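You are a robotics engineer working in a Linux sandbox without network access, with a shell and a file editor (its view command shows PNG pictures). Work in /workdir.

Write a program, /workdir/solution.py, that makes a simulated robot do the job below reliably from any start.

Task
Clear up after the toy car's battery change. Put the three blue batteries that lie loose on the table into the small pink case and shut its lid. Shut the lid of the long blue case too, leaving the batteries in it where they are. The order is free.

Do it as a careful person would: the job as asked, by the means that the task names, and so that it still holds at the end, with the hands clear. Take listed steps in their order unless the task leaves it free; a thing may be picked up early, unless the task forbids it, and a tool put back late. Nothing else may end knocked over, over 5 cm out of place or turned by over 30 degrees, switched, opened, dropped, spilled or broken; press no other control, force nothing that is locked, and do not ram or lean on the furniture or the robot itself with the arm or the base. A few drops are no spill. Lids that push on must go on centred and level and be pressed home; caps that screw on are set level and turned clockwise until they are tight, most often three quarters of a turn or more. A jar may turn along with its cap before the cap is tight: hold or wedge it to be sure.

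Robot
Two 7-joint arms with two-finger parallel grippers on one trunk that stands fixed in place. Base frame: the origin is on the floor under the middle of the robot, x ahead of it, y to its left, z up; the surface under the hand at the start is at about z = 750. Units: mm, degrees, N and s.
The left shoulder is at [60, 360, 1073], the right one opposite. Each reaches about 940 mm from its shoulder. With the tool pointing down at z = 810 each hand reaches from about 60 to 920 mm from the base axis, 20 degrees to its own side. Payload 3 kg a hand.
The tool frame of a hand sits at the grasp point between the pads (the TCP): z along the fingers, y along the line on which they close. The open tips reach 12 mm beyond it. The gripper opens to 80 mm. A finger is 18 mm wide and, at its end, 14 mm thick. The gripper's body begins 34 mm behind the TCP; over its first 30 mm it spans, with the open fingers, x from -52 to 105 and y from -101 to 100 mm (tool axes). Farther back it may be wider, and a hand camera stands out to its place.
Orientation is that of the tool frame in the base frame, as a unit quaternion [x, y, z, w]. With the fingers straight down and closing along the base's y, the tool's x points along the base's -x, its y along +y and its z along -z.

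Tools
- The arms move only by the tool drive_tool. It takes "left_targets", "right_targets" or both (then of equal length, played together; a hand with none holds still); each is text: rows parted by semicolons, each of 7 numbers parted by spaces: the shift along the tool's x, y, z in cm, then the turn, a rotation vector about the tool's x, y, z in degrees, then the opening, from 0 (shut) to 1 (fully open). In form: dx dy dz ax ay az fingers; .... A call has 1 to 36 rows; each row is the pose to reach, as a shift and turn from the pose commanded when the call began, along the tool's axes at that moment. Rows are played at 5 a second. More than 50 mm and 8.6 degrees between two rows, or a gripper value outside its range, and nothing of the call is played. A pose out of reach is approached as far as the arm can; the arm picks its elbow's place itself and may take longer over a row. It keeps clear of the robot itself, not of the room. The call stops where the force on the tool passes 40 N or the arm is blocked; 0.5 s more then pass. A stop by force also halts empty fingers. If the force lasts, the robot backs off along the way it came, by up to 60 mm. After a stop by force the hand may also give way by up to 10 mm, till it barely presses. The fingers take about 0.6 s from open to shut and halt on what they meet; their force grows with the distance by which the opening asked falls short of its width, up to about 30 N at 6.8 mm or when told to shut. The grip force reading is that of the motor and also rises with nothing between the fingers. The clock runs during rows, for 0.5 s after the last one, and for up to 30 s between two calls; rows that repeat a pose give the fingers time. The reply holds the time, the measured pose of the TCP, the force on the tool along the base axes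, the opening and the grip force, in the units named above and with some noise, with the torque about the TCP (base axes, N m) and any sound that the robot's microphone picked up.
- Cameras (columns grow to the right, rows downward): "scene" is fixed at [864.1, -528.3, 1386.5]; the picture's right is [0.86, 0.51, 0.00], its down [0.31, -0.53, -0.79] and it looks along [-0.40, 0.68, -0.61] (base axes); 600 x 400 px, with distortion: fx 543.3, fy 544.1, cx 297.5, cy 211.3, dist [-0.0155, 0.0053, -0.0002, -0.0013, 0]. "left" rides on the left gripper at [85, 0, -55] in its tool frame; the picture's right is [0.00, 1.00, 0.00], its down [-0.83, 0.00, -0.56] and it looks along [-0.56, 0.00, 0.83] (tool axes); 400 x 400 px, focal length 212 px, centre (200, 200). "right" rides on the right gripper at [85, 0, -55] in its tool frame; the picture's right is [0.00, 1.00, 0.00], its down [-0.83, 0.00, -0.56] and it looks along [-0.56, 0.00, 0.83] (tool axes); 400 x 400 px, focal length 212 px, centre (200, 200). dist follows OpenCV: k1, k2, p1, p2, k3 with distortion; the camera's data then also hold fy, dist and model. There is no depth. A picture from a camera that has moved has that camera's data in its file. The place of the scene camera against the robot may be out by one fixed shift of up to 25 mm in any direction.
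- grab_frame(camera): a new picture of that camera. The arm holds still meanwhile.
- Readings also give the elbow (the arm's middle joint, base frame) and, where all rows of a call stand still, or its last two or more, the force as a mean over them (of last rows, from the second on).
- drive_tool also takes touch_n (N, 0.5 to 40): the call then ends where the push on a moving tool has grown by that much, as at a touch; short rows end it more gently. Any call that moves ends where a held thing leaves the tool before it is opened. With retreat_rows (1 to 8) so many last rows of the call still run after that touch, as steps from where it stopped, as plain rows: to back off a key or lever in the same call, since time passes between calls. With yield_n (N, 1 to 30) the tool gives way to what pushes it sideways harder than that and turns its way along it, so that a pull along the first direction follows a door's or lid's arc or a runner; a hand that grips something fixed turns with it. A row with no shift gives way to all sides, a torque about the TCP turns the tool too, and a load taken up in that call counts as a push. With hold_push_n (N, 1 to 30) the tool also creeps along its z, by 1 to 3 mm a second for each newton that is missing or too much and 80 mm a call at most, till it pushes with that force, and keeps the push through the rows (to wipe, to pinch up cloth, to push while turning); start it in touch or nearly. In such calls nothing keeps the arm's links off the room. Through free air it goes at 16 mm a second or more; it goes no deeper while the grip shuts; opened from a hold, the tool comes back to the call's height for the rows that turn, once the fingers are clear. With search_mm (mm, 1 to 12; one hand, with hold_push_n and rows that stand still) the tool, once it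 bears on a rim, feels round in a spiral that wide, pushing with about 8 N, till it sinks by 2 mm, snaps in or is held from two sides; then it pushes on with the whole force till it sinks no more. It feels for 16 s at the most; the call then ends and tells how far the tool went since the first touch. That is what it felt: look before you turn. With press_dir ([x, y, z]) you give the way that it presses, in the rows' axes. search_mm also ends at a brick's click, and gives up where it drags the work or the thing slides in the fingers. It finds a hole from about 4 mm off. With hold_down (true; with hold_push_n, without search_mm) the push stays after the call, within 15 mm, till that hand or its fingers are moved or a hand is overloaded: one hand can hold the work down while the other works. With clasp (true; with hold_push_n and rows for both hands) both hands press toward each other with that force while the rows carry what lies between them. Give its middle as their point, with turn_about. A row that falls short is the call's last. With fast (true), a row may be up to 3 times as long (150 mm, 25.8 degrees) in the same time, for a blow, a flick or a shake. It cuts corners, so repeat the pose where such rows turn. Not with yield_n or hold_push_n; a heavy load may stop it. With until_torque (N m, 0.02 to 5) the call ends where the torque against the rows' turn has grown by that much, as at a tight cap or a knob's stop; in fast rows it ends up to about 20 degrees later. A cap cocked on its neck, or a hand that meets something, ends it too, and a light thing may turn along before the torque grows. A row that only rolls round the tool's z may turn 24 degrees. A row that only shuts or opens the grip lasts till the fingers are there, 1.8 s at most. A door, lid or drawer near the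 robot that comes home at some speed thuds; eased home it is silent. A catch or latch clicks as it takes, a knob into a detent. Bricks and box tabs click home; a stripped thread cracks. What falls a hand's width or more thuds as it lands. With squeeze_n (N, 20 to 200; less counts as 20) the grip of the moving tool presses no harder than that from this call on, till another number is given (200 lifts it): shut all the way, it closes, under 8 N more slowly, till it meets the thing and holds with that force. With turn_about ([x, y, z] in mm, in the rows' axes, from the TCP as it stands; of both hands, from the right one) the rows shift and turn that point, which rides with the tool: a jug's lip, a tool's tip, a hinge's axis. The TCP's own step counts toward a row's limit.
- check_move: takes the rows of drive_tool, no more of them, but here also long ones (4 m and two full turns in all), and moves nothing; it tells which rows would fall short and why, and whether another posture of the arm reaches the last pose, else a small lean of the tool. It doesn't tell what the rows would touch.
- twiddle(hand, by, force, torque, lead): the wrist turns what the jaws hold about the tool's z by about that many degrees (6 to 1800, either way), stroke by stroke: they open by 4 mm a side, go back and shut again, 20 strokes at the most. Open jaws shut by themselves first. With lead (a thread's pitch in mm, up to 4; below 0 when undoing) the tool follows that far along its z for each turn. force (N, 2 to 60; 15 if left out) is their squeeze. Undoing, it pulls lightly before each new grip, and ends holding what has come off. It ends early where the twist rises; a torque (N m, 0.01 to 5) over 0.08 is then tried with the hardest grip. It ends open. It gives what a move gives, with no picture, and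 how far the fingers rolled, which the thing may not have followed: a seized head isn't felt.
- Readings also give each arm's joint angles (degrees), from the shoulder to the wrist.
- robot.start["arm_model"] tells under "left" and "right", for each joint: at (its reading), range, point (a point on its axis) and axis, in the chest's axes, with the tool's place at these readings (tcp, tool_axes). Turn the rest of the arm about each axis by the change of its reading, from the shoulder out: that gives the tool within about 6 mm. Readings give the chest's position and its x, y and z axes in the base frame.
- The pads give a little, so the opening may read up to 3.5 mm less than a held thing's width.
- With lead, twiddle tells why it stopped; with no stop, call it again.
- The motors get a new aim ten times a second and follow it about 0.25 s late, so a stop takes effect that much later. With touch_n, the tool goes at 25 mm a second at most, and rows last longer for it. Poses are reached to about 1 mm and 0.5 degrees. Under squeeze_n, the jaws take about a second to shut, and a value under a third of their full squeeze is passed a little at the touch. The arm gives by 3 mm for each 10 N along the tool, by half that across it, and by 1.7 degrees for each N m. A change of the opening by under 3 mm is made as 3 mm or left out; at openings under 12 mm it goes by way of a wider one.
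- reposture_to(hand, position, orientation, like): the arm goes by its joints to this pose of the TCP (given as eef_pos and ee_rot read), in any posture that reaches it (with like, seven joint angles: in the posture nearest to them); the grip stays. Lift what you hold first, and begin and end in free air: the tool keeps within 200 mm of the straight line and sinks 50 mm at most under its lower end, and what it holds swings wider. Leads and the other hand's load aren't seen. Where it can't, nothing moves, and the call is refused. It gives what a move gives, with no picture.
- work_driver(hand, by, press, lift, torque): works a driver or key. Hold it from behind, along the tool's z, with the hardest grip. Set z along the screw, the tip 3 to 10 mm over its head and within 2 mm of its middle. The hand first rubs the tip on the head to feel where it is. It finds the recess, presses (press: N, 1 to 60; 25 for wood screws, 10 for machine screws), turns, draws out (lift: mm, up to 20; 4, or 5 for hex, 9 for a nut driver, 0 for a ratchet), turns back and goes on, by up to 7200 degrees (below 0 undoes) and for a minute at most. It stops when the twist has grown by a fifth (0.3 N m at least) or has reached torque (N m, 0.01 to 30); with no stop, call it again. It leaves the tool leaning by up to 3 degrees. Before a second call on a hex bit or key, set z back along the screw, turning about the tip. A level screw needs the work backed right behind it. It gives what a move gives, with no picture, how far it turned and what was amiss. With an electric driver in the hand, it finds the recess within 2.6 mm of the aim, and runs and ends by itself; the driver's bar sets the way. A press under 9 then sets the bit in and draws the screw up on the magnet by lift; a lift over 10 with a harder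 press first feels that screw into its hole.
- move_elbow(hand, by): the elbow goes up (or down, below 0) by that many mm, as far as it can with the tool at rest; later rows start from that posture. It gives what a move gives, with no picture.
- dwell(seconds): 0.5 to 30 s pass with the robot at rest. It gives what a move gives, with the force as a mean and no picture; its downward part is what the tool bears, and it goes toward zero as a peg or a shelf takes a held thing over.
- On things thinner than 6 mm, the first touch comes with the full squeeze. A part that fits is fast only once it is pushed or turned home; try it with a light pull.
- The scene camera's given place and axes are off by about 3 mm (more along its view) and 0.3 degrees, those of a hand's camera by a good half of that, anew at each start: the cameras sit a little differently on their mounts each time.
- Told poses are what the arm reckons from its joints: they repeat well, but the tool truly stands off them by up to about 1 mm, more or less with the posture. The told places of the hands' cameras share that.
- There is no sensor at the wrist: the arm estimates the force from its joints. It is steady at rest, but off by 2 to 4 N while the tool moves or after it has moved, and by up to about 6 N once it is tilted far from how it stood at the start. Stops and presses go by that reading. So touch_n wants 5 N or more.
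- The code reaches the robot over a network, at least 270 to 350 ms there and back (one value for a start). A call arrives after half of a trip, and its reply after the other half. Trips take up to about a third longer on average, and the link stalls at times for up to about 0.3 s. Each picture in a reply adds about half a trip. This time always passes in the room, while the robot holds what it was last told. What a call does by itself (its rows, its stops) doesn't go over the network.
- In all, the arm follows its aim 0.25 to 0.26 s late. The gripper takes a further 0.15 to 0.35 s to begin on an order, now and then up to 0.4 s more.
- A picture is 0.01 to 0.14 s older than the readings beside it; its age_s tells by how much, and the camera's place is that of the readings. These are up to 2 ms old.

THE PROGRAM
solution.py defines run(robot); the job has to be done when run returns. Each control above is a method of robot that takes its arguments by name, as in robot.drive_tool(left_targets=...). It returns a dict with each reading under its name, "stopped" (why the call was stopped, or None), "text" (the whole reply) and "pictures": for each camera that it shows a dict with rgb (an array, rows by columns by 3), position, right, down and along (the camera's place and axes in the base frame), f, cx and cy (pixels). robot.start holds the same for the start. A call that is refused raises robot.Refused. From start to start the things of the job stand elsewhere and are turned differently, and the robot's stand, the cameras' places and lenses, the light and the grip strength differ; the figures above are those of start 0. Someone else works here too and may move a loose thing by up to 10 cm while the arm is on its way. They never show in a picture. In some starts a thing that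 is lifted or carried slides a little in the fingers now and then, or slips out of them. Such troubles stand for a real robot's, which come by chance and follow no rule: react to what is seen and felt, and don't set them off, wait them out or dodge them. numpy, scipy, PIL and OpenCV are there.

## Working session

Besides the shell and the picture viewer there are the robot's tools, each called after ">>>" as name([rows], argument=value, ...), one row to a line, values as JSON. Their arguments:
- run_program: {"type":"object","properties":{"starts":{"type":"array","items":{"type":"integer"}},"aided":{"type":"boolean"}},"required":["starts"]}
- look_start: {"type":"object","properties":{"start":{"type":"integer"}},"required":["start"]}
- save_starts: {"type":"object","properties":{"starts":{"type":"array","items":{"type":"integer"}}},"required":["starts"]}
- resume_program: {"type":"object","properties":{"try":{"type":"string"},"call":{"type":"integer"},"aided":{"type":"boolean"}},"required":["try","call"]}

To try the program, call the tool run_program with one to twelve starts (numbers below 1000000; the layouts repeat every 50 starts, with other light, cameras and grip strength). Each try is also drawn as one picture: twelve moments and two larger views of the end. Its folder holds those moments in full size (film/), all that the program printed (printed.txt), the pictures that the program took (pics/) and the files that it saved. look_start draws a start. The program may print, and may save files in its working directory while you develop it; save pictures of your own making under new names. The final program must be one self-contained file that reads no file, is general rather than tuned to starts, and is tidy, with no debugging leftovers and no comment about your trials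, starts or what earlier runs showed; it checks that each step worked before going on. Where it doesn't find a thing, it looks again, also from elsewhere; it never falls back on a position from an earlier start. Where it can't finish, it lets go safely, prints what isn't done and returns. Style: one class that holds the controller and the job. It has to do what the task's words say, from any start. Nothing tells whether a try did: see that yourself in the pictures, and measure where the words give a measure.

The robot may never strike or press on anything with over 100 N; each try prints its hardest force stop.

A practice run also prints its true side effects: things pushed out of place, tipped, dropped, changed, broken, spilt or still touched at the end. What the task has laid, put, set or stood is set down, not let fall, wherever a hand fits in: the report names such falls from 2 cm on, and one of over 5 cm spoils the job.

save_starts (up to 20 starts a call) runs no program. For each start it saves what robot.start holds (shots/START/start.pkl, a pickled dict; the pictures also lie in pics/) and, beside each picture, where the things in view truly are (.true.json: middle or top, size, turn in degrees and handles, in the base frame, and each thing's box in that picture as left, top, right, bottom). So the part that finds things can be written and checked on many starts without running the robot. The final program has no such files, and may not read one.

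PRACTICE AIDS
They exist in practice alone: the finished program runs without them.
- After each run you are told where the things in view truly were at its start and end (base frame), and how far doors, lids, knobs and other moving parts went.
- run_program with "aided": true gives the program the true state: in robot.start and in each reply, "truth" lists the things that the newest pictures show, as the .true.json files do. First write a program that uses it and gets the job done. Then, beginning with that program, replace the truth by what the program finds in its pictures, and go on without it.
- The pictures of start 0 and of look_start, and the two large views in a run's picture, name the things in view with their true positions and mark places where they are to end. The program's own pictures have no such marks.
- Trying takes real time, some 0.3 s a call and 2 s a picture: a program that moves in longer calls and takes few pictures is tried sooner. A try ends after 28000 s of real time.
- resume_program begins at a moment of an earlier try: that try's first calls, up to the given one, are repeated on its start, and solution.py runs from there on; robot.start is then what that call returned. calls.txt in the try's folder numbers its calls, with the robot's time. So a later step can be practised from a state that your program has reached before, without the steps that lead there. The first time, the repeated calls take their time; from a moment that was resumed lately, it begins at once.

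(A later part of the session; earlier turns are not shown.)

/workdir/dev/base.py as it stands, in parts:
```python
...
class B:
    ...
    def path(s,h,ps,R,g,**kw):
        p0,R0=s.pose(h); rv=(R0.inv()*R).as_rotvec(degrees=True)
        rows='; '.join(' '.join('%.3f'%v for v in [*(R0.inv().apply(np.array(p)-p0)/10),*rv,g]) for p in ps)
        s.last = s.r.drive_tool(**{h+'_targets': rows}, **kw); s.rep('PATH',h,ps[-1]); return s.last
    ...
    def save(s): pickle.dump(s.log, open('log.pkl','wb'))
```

```bash
cd /workdir; ls runs/031_start418 runs/031_start418/film; ls runs/031_start418/pics | tail -8; cat runs/031_start418/calls.txt | cut -c1-170 | sed -n 1,110p
python - <<'E'
import numpy as np
D={423:((720,-23,10),(721,-23,10),[(698,-27,100),(741,-20,101),(764,-15,102)]),
425:((736,51,137),(738,50,137),[(773,24,48),(747,48,47),(720,68,-133)]),
427:((511,-19,158),(511,-20,158),[(522,-22,-112),(491,-9,-112),(552,-41,-112)]),
428:((693,15,-45),(694,14,-45),[(677,32,45),(701,10,45),(722,-17,47)]),
429:((805,-31,-102),(805,-31,-102),[(801,-53,172),(808,-12,-12),(794,-74,167)]),
418:((833,-21,23),(836,-28,15),[(863,-20,-70),(882,-21,105),(819,-40,-75)]),
400:((563,58,44),(564,57,44),[(545,37,-47),(585,77,-44),(597,89,134)]),
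410:((688,75,-139),(688,74,-139),[(668,59,132),(718,102,131),(694,83,131)]),
415:((705,-30,151),(706,-31,151),[(744,-58,-119),(681,-22,61),(712,-39,61)]),
416:((541,278,55),(542,278,55),[(554,299,157),(533,258,-19),(562,314,-25)]),
422:((455,39,-57),(455,38,-57),[(465,15,-147),(436,73,32),(448,45,33)]),
431:((536,-92,-122),(537,-92,-122),[(527,-112,148),(556,-75,-44),(561,-53,-33)])}
for s,(a,b,bs) in D.items():
    t=np.radians(b[2]);R=np.array([[np.cos(t),np.sin(t)],[-np.sin(t),np.cos(t)]])
    loc=[np.round(R@(np.array(q[:2])-b[:2])).astype(int).tolist() for q in bs]
    print(s,'moved %.0f mm %d deg'%(np.hypot(a[0]-b[0],a[1]-b[1]),b[2]-a[2]),loc, all(abs(u)<52 and abs(v)<40 for u,v in loc))
E
```

```text
runs/031_start418:
calls.txt
film
film.png
pics
printed.txt
solution.py

runs/031_start418/film:
00_0s.png
01_22s.png
02_43s.png
03_65s.png
04_89s.png
05_113s.png
06_128s.png
07_155s.png
08_184s.png
09_226s.png
10_254s.png
11_296s.png
124_right.json
124_right.png
126_right.json
126_right.png
129_right.json
129_right.png
136_right.json
136_right.png
1 2.4 s reposture_to
2 4.1 s reposture_to
3 4.5 s grab_frame
4 8.1 s reposture_to
5 8.4 s grab_frame
6 11.8 s reposture_to
7 12.2 s grab_frame
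8 14.8 s reposture_to
9 17.9 s reposture_to
10 18.2 s grab_frame
11 21.8 s reposture_to
12 22.2 s grab_frame
13 26.3 s reposture_to
14 26.6 s grab_frame
15 34.7 s reposture_to
16 35.1 s grab_frame
17 38.2 s drive_tool
18 38.5 s grab_frame
19 43.1 s drive_tool
20 49.0 s drive_tool
21 52.1 s drive_tool
22 53.1 s drive_tool
23 55.8 s drive_tool
24 57.6 s reposture_to
25 57.9 s grab_frame
26 65.1 s reposture_to
27 65.5 s grab_frame
28 68.4 s drive_tool
29 68.8 s grab_frame
30 73.2 s drive_tool
31 75.3 s drive_tool
32 82.4 s drive_tool
33 84.2 s drive_tool
34 86.3 s drive_tool
35 89.4 s reposture_to
36 89.7 s grab_frame
37 100.0 s reposture_to
38 100.3 s grab_frame
39 106.6 s drive_tool
40 106.9 s grab_frame
41 111.6 s drive_tool
42 113.2 s drive_tool
43 116.3 s drive_tool
44 121.5 s reposture_to
45 121.9 s grab_frame
46 128.0 s drive_tool
47 128.3 s grab_frame
48 133.1 s drive_tool
49 134.3 s drive_tool
50 136.0 s drive_tool
51 138.9 s drive_tool
52 139.2 s grab_frame
53 146.9 s reposture_to
54 148.5 s drive_tool
55 148.9 s grab_frame
56 155.1 s drive_tool
57 155.5 s grab_frame
58 160.0 s drive_tool
59 161.7 s drive_tool
60 164.7 s drive_tool
61 168.0 s reposture_to
62 168.4 s grab_frame
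63 174.5 s drive_tool
64 174.8 s grab_frame
65 179.6 s drive_tool
66 181.8 s drive_tool
67 183.7 s drive_tool
68 186.5 s drive_tool
69 186.9 s grab_frame
70 197.0 s reposture_to
71 198.7 s drive_tool
72 199.0 s grab_frame
73 205.1 s drive_tool
74 205.5 s grab_frame
75 209.9 s drive_tool
76 211.6 s drive_tool
77 214.7 s drive_tool
78 220.0 s reposture_to
79 220.3 s grab_frame
80 226.5 s drive_tool
81 226.8 s grab_frame
82 231.6 s drive_tool
83 232.8 s drive_tool
84 234.3 s drive_tool
85 237.1 s drive_tool
86 237.5 s grab_frame
87 239.8 s reposture_to
88 240.2 s grab_frame
89 243.2 s drive_tool
90 243.5 s grab_frame
91 247.9 s drive_tool
92 253.9 s drive_tool
93 256.9 s drive_tool
94 258.0 s drive_tool
95 260.7 s drive_tool
96 262.2 s reposture_to
97 262.5 s grab_frame
98 266.1 s reposture_to
99 266.4 s grab_frame
100 272.3 s drive_tool
101 272.7 s grab_frame
102 277.1 s drive_tool
103 285.2 s drive_tool
104 286.4 s drive_tool
105 289.3 s drive_tool
106 291.6 s reposture_to
107 291.9 s grab_frame
108 295.7 s reposture_to
423 moved 1 mm 0 deg [[-23, 0], [20, -1], [44, 0]] True
425 moved 2 mm 0 deg [[-43, -5], [-8, -5], [25, -1]] True
427 moved 1 mm 0 deg [[-11, -2], [23, -3], [-46, 4]] True
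428 moved 1 mm 0 deg [[-25, 1], [8, 2], [42, -2]] True
429 moved 0 mm 0 deg [[22, 1], [-19, -1], [44, -2]] True
418 moved 8 mm -8 deg [[28, 1], [46, -5], [-20, -7]] True
400 moved 1 mm 0 deg [[-28, -1], [29, 0], [46, 0]] True
410 moved 1 mm 0 deg [[25, -2], [-41, -1], [-10, -3]] True
415 moved 1 mm 0 deg [[-46, 5], [26, 4], [-9, 4]] True
416 moved 1 mm 0 deg [[24, 2], [-22, -4], [41, 4]] True
422 moved 1 mm 0 deg [[25, -4], [-40, 3], [-10, -2]] True
431 moved 1 mm 0 deg [[22, 2], [-24, 7], [-46, 0]] True
```

View /workdir/runs/031_start418/film.png

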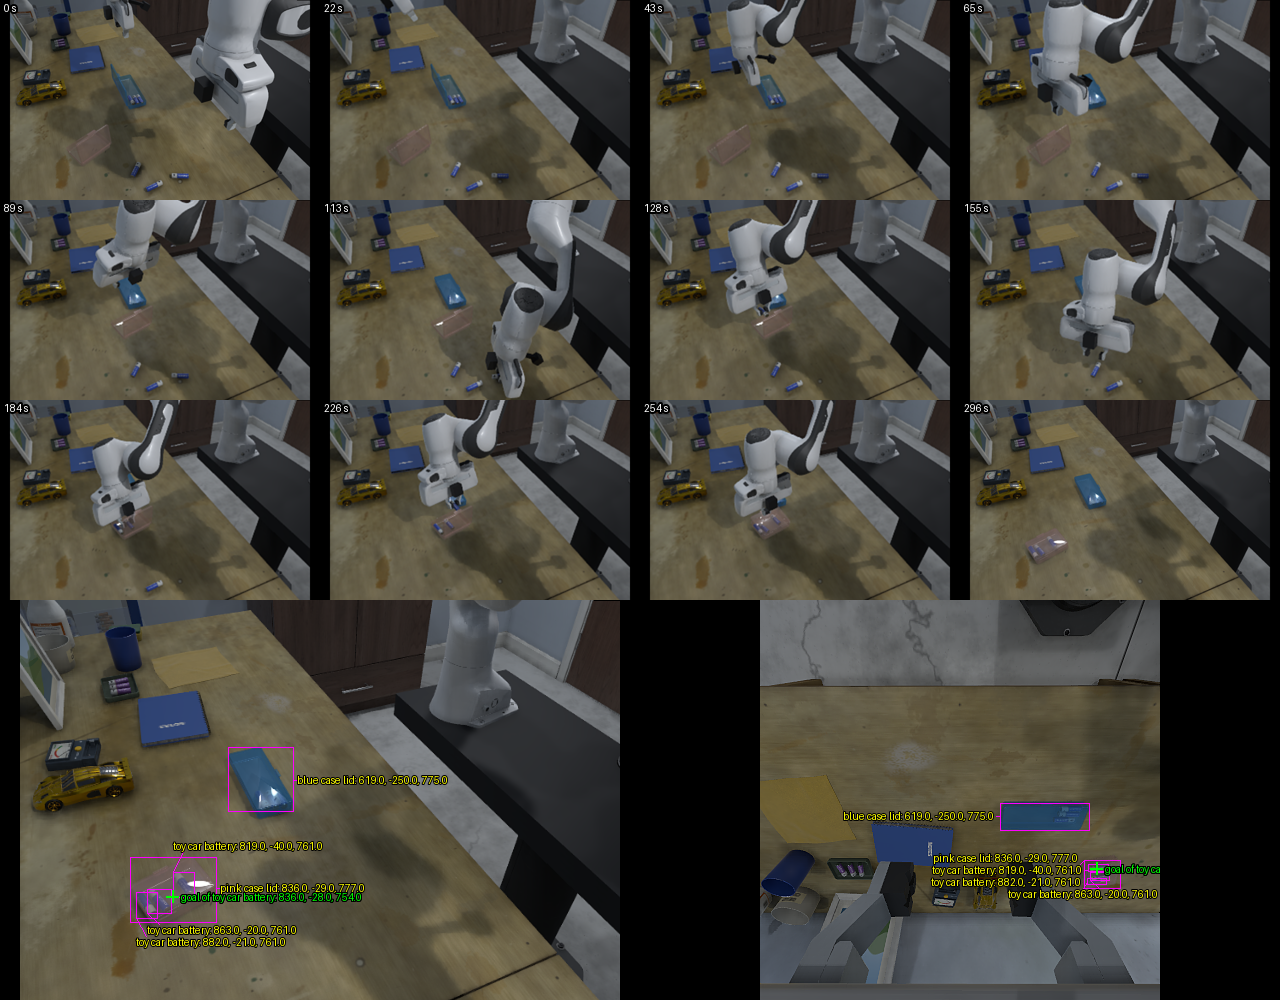

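```bash
cd /workdir; ls runs/031_start418/pics | grep png | tr '\n' ' '; python - <<'E'
from PIL import Image, ImageDraw
import glob,os
fs=sorted(glob.glob('runs/031_start418/pics/*.png'))
fs=[f for f in fs if not os.path.basename(f).startswith('000')]
sel=fs[9:13]
im=Image.new('RGB',(1600,400))
for i,f in enumerate(sel):
    p=Image.open(f).convert('RGB'); ImageDraw.Draw(p).text((4,4),os.path.basename(f),fill='yellow'); im.paste(p,(400*i,0))
im.save('dev/m418.png')
S=[423,425,427,428,429,418,400,410,415,416,422,431]
im=Image.new('RGB',(1600,1200))
for i,s in enumerate(S):
    f=sorted(glob.glob(f'runs/031_start{s}/pics/*.png'))[-1]
    p=Image.open(f).convert('RGB'); ImageDraw.Draw(p).text((4,4),str(s),fill='yellow'); im.paste(p,(400*(i%4),400*(i//4)))
im.save('dev/m31a.png')
im=Image.new('RGB',(1600,1200))
for i,s in enumerate(S):
    p=Image.open(f'runs/031_start{s}/film.png').convert('RGB').crop((760,600,1160,1000)); ImageDraw.Draw(p).text((4,4),str(s),fill='yellow'); im.paste(p,(400*(i%4),400*(i//4)))
im.save('dev/m31b.png')
E
sed -n '/def plan_fetching/,/def plan_pushing/p' solution.py
```

```text
000_left.png 000_right.png 000_scene.png 003_left.png 006_left.png 008_left.png 012_right.png 015_right.png 017_right.png 020_right.png 022_right.png 032_right.png 035_right.png 037_right.png 047_right.png 050_right.png 053_right.png 060_right.png 063_right.png 069_right.png 073_right.png 076_right.png 082_right.png 085_right.png 091_right.png 095_right.png 097_right.png 103_right.png 106_right.png 111_right.png 114_right.png 116_right.png 124_right.png 126_right.png 129_right.png 136_right.png     def plan_fetching(self):
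        """Take the pink case by its lid, beside the tab, or by an end wall, and slide it nearer."""
        pose, case = self.cases["pink"], CASES["pink"]
        by_wall, end, flip, pitch, roll = combinations(
            (False, True), (1, -1), (0, 180), np.arange(-30, 46, 15), (0, 8, -8))
        turn, opening = tool_turn(pose[2] + flip + 90 * ~by_wall, pitch, roll), np.where(by_wall, 26.0, 50.0)

        def holds(pose):
            (foot, axes), (hinge, lid_axes) = self.case_frames("pink", pose)
            on_lid = hinge + np.outer(end * 32, axes[0]) + [0, case.width - 4, LID_DEPTH / 2] @ lid_axes
            on_wall = foot + np.outer(end * (case.length - WALL) / 2, axes[0]) - axes[1] * case.width / 6
            low = TABLE + WALL + 3 + self.tip_reach(turn, opening, -UP)
            return np.where(by_wall[:, None], lifted(on_wall, low), on_lid)

        scenes = [self.obstacles(hollow=True, touch=MAX_COST), self.obstacles({"pink": None})]
        return self.cheapest(
            self.choose(dict.fromkeys(HANDS, place.cost), scenes, dict(anchor=pose, change=place.pose - pose),
                        path=np.stack([holds(pose), holds(place.pose) + UP], axis=1), turn=turn, opening=opening,
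                        cost=by_wall + abs(pitch) / 40 + abs(roll) / 6)
            for place in self.places_to_fetch(pose))

    def plan_pushing(self, pose, goal):
```

View /workdir/dev/m418.png

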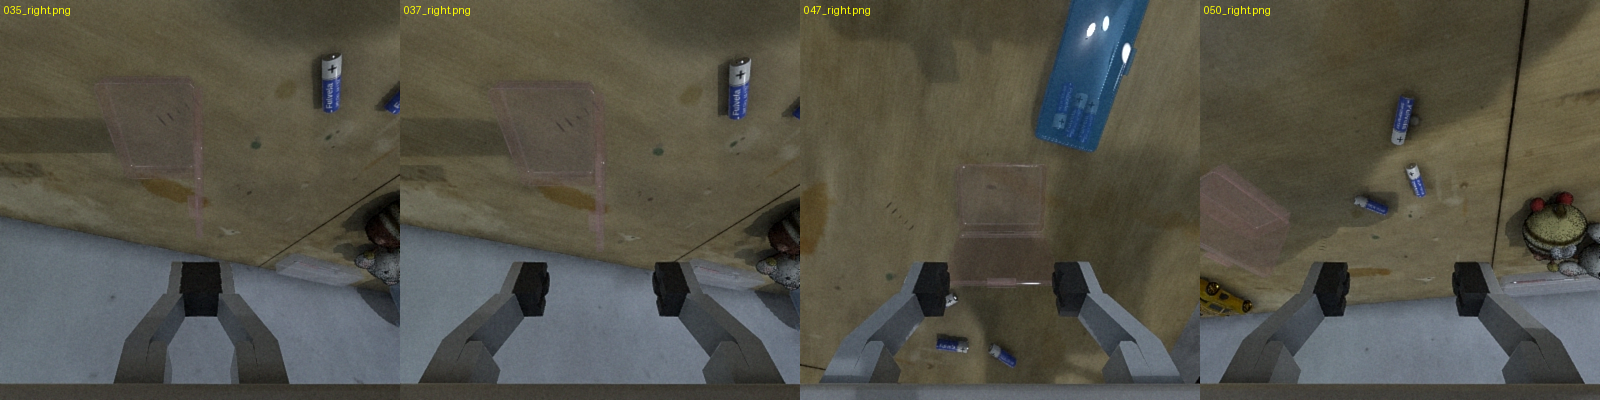

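View /workdir/dev/m31a.png

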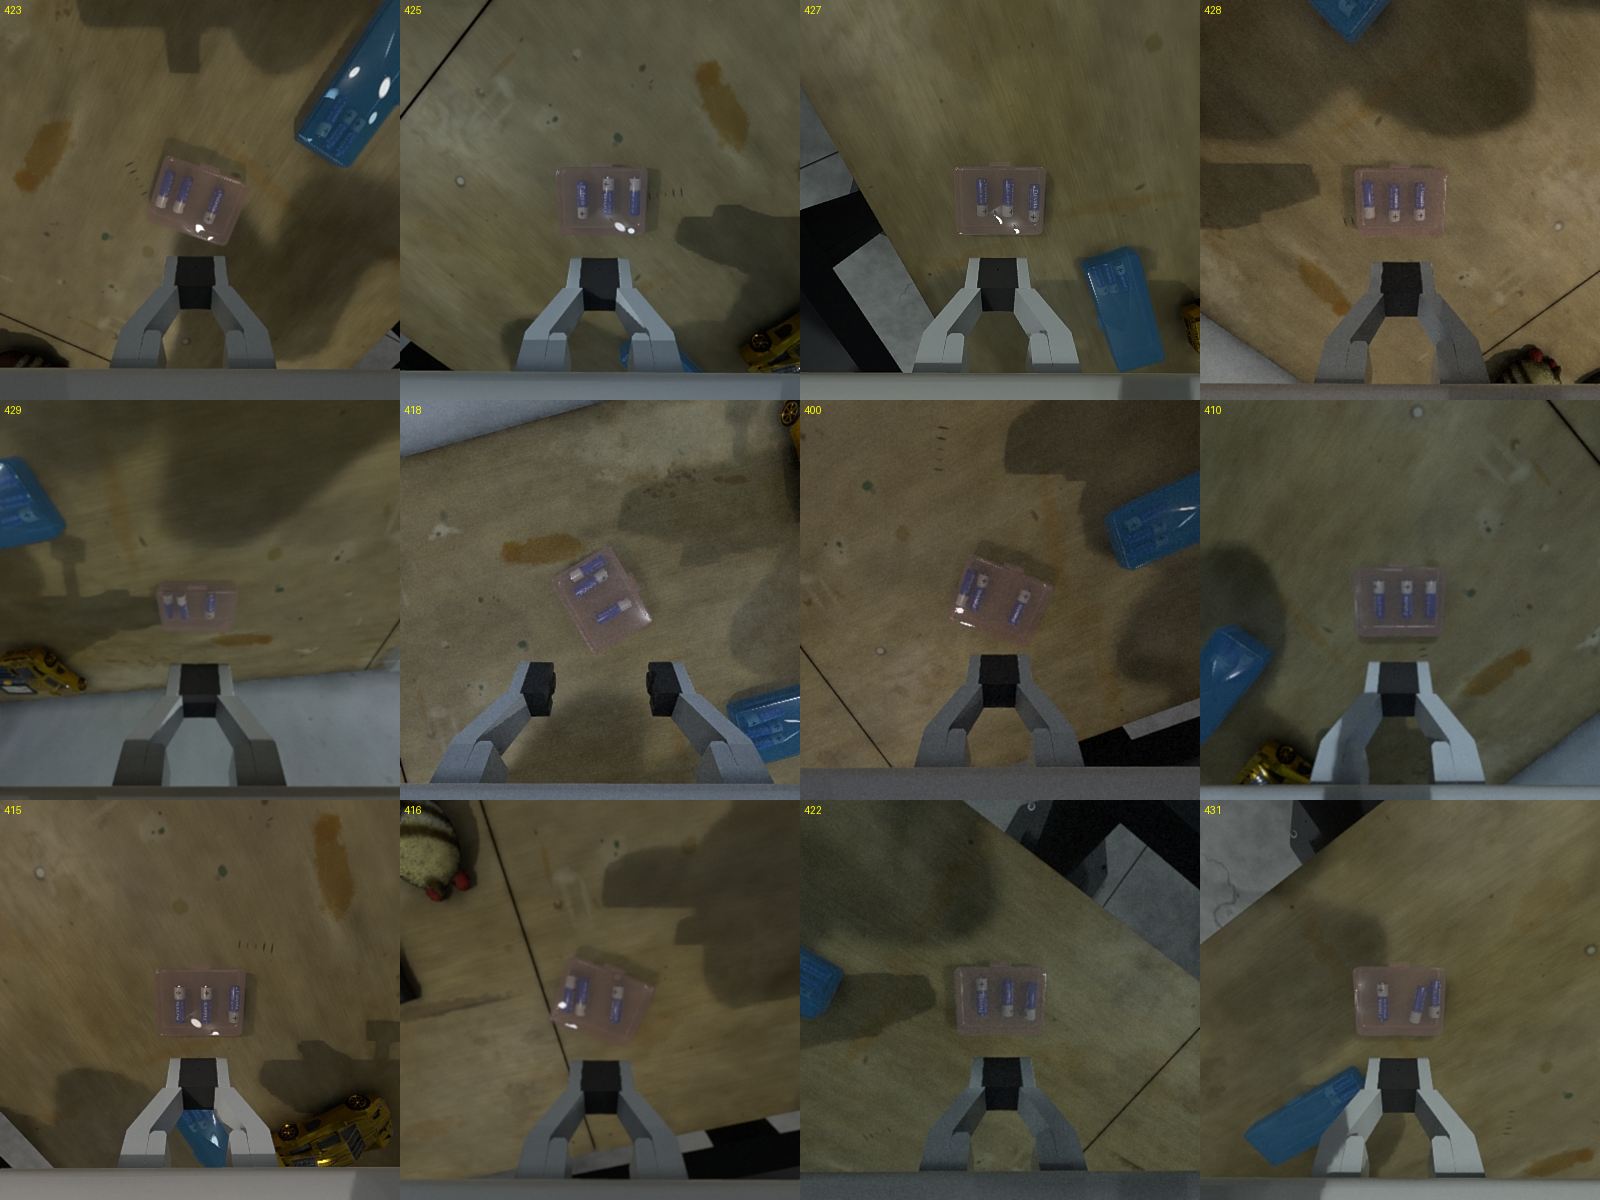

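View /workdir/dev/m31b.png

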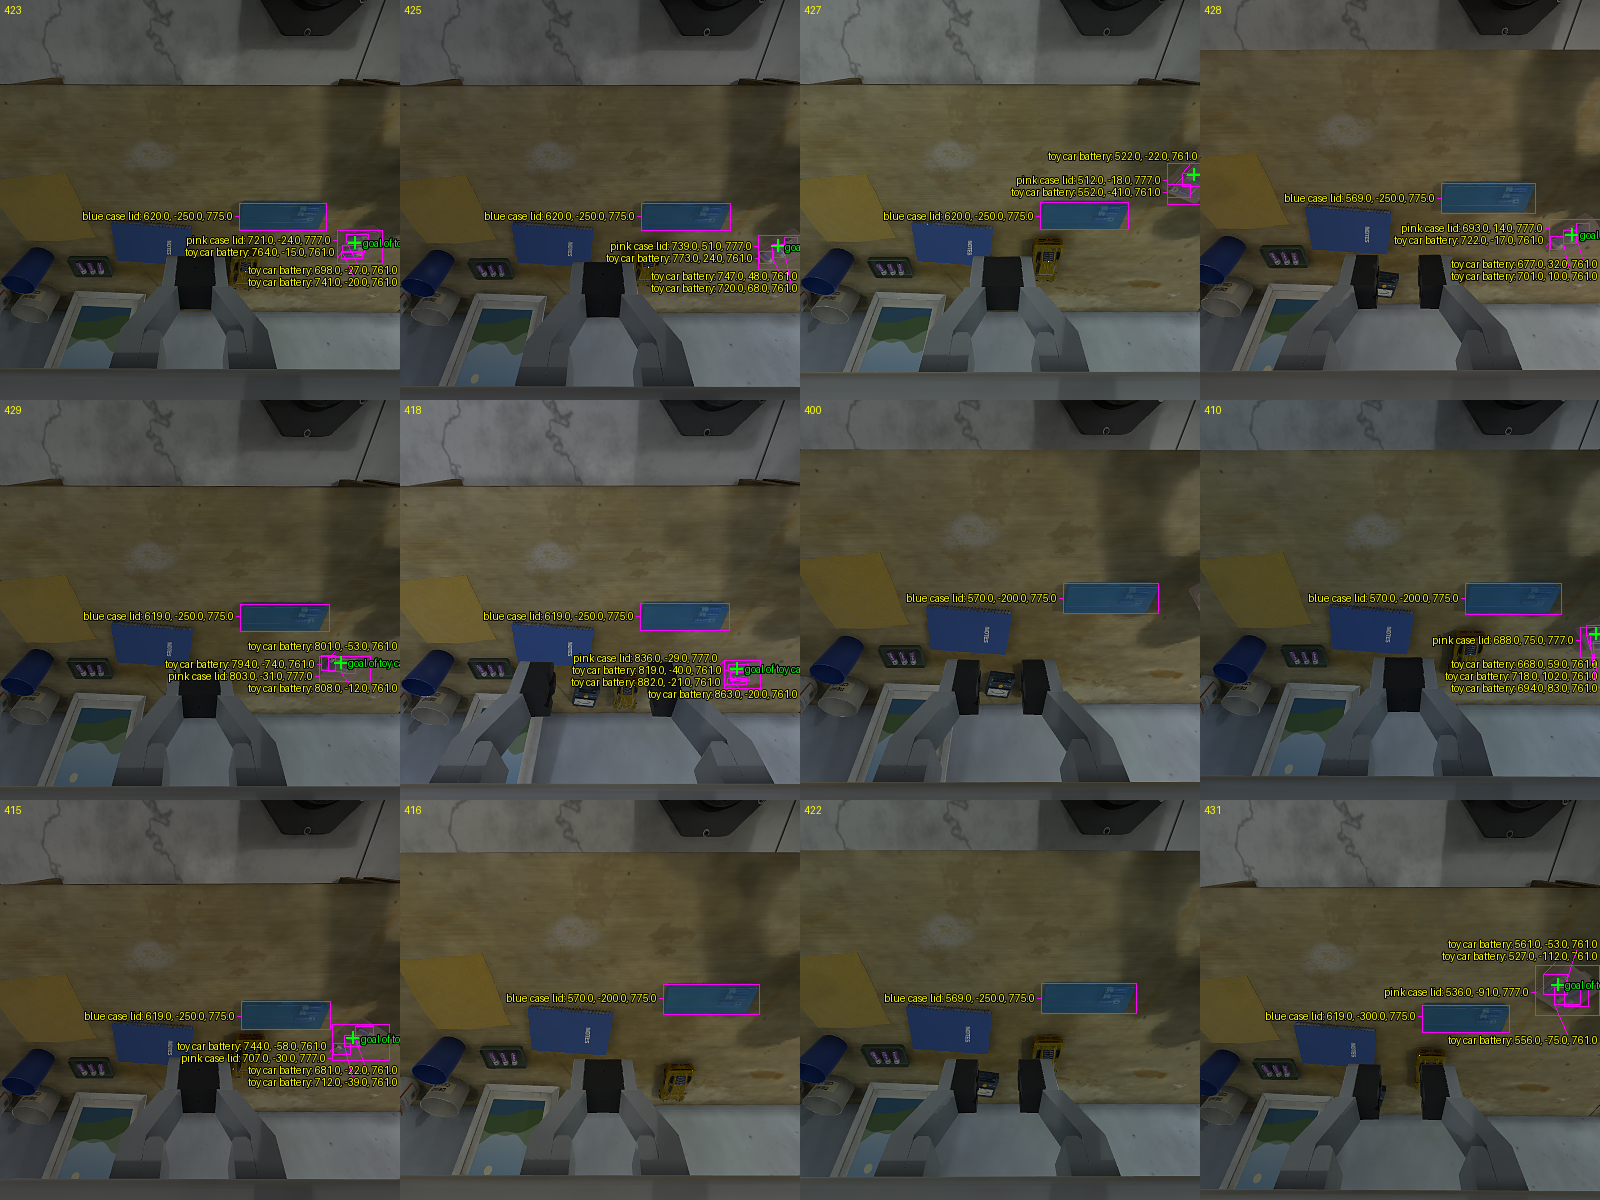

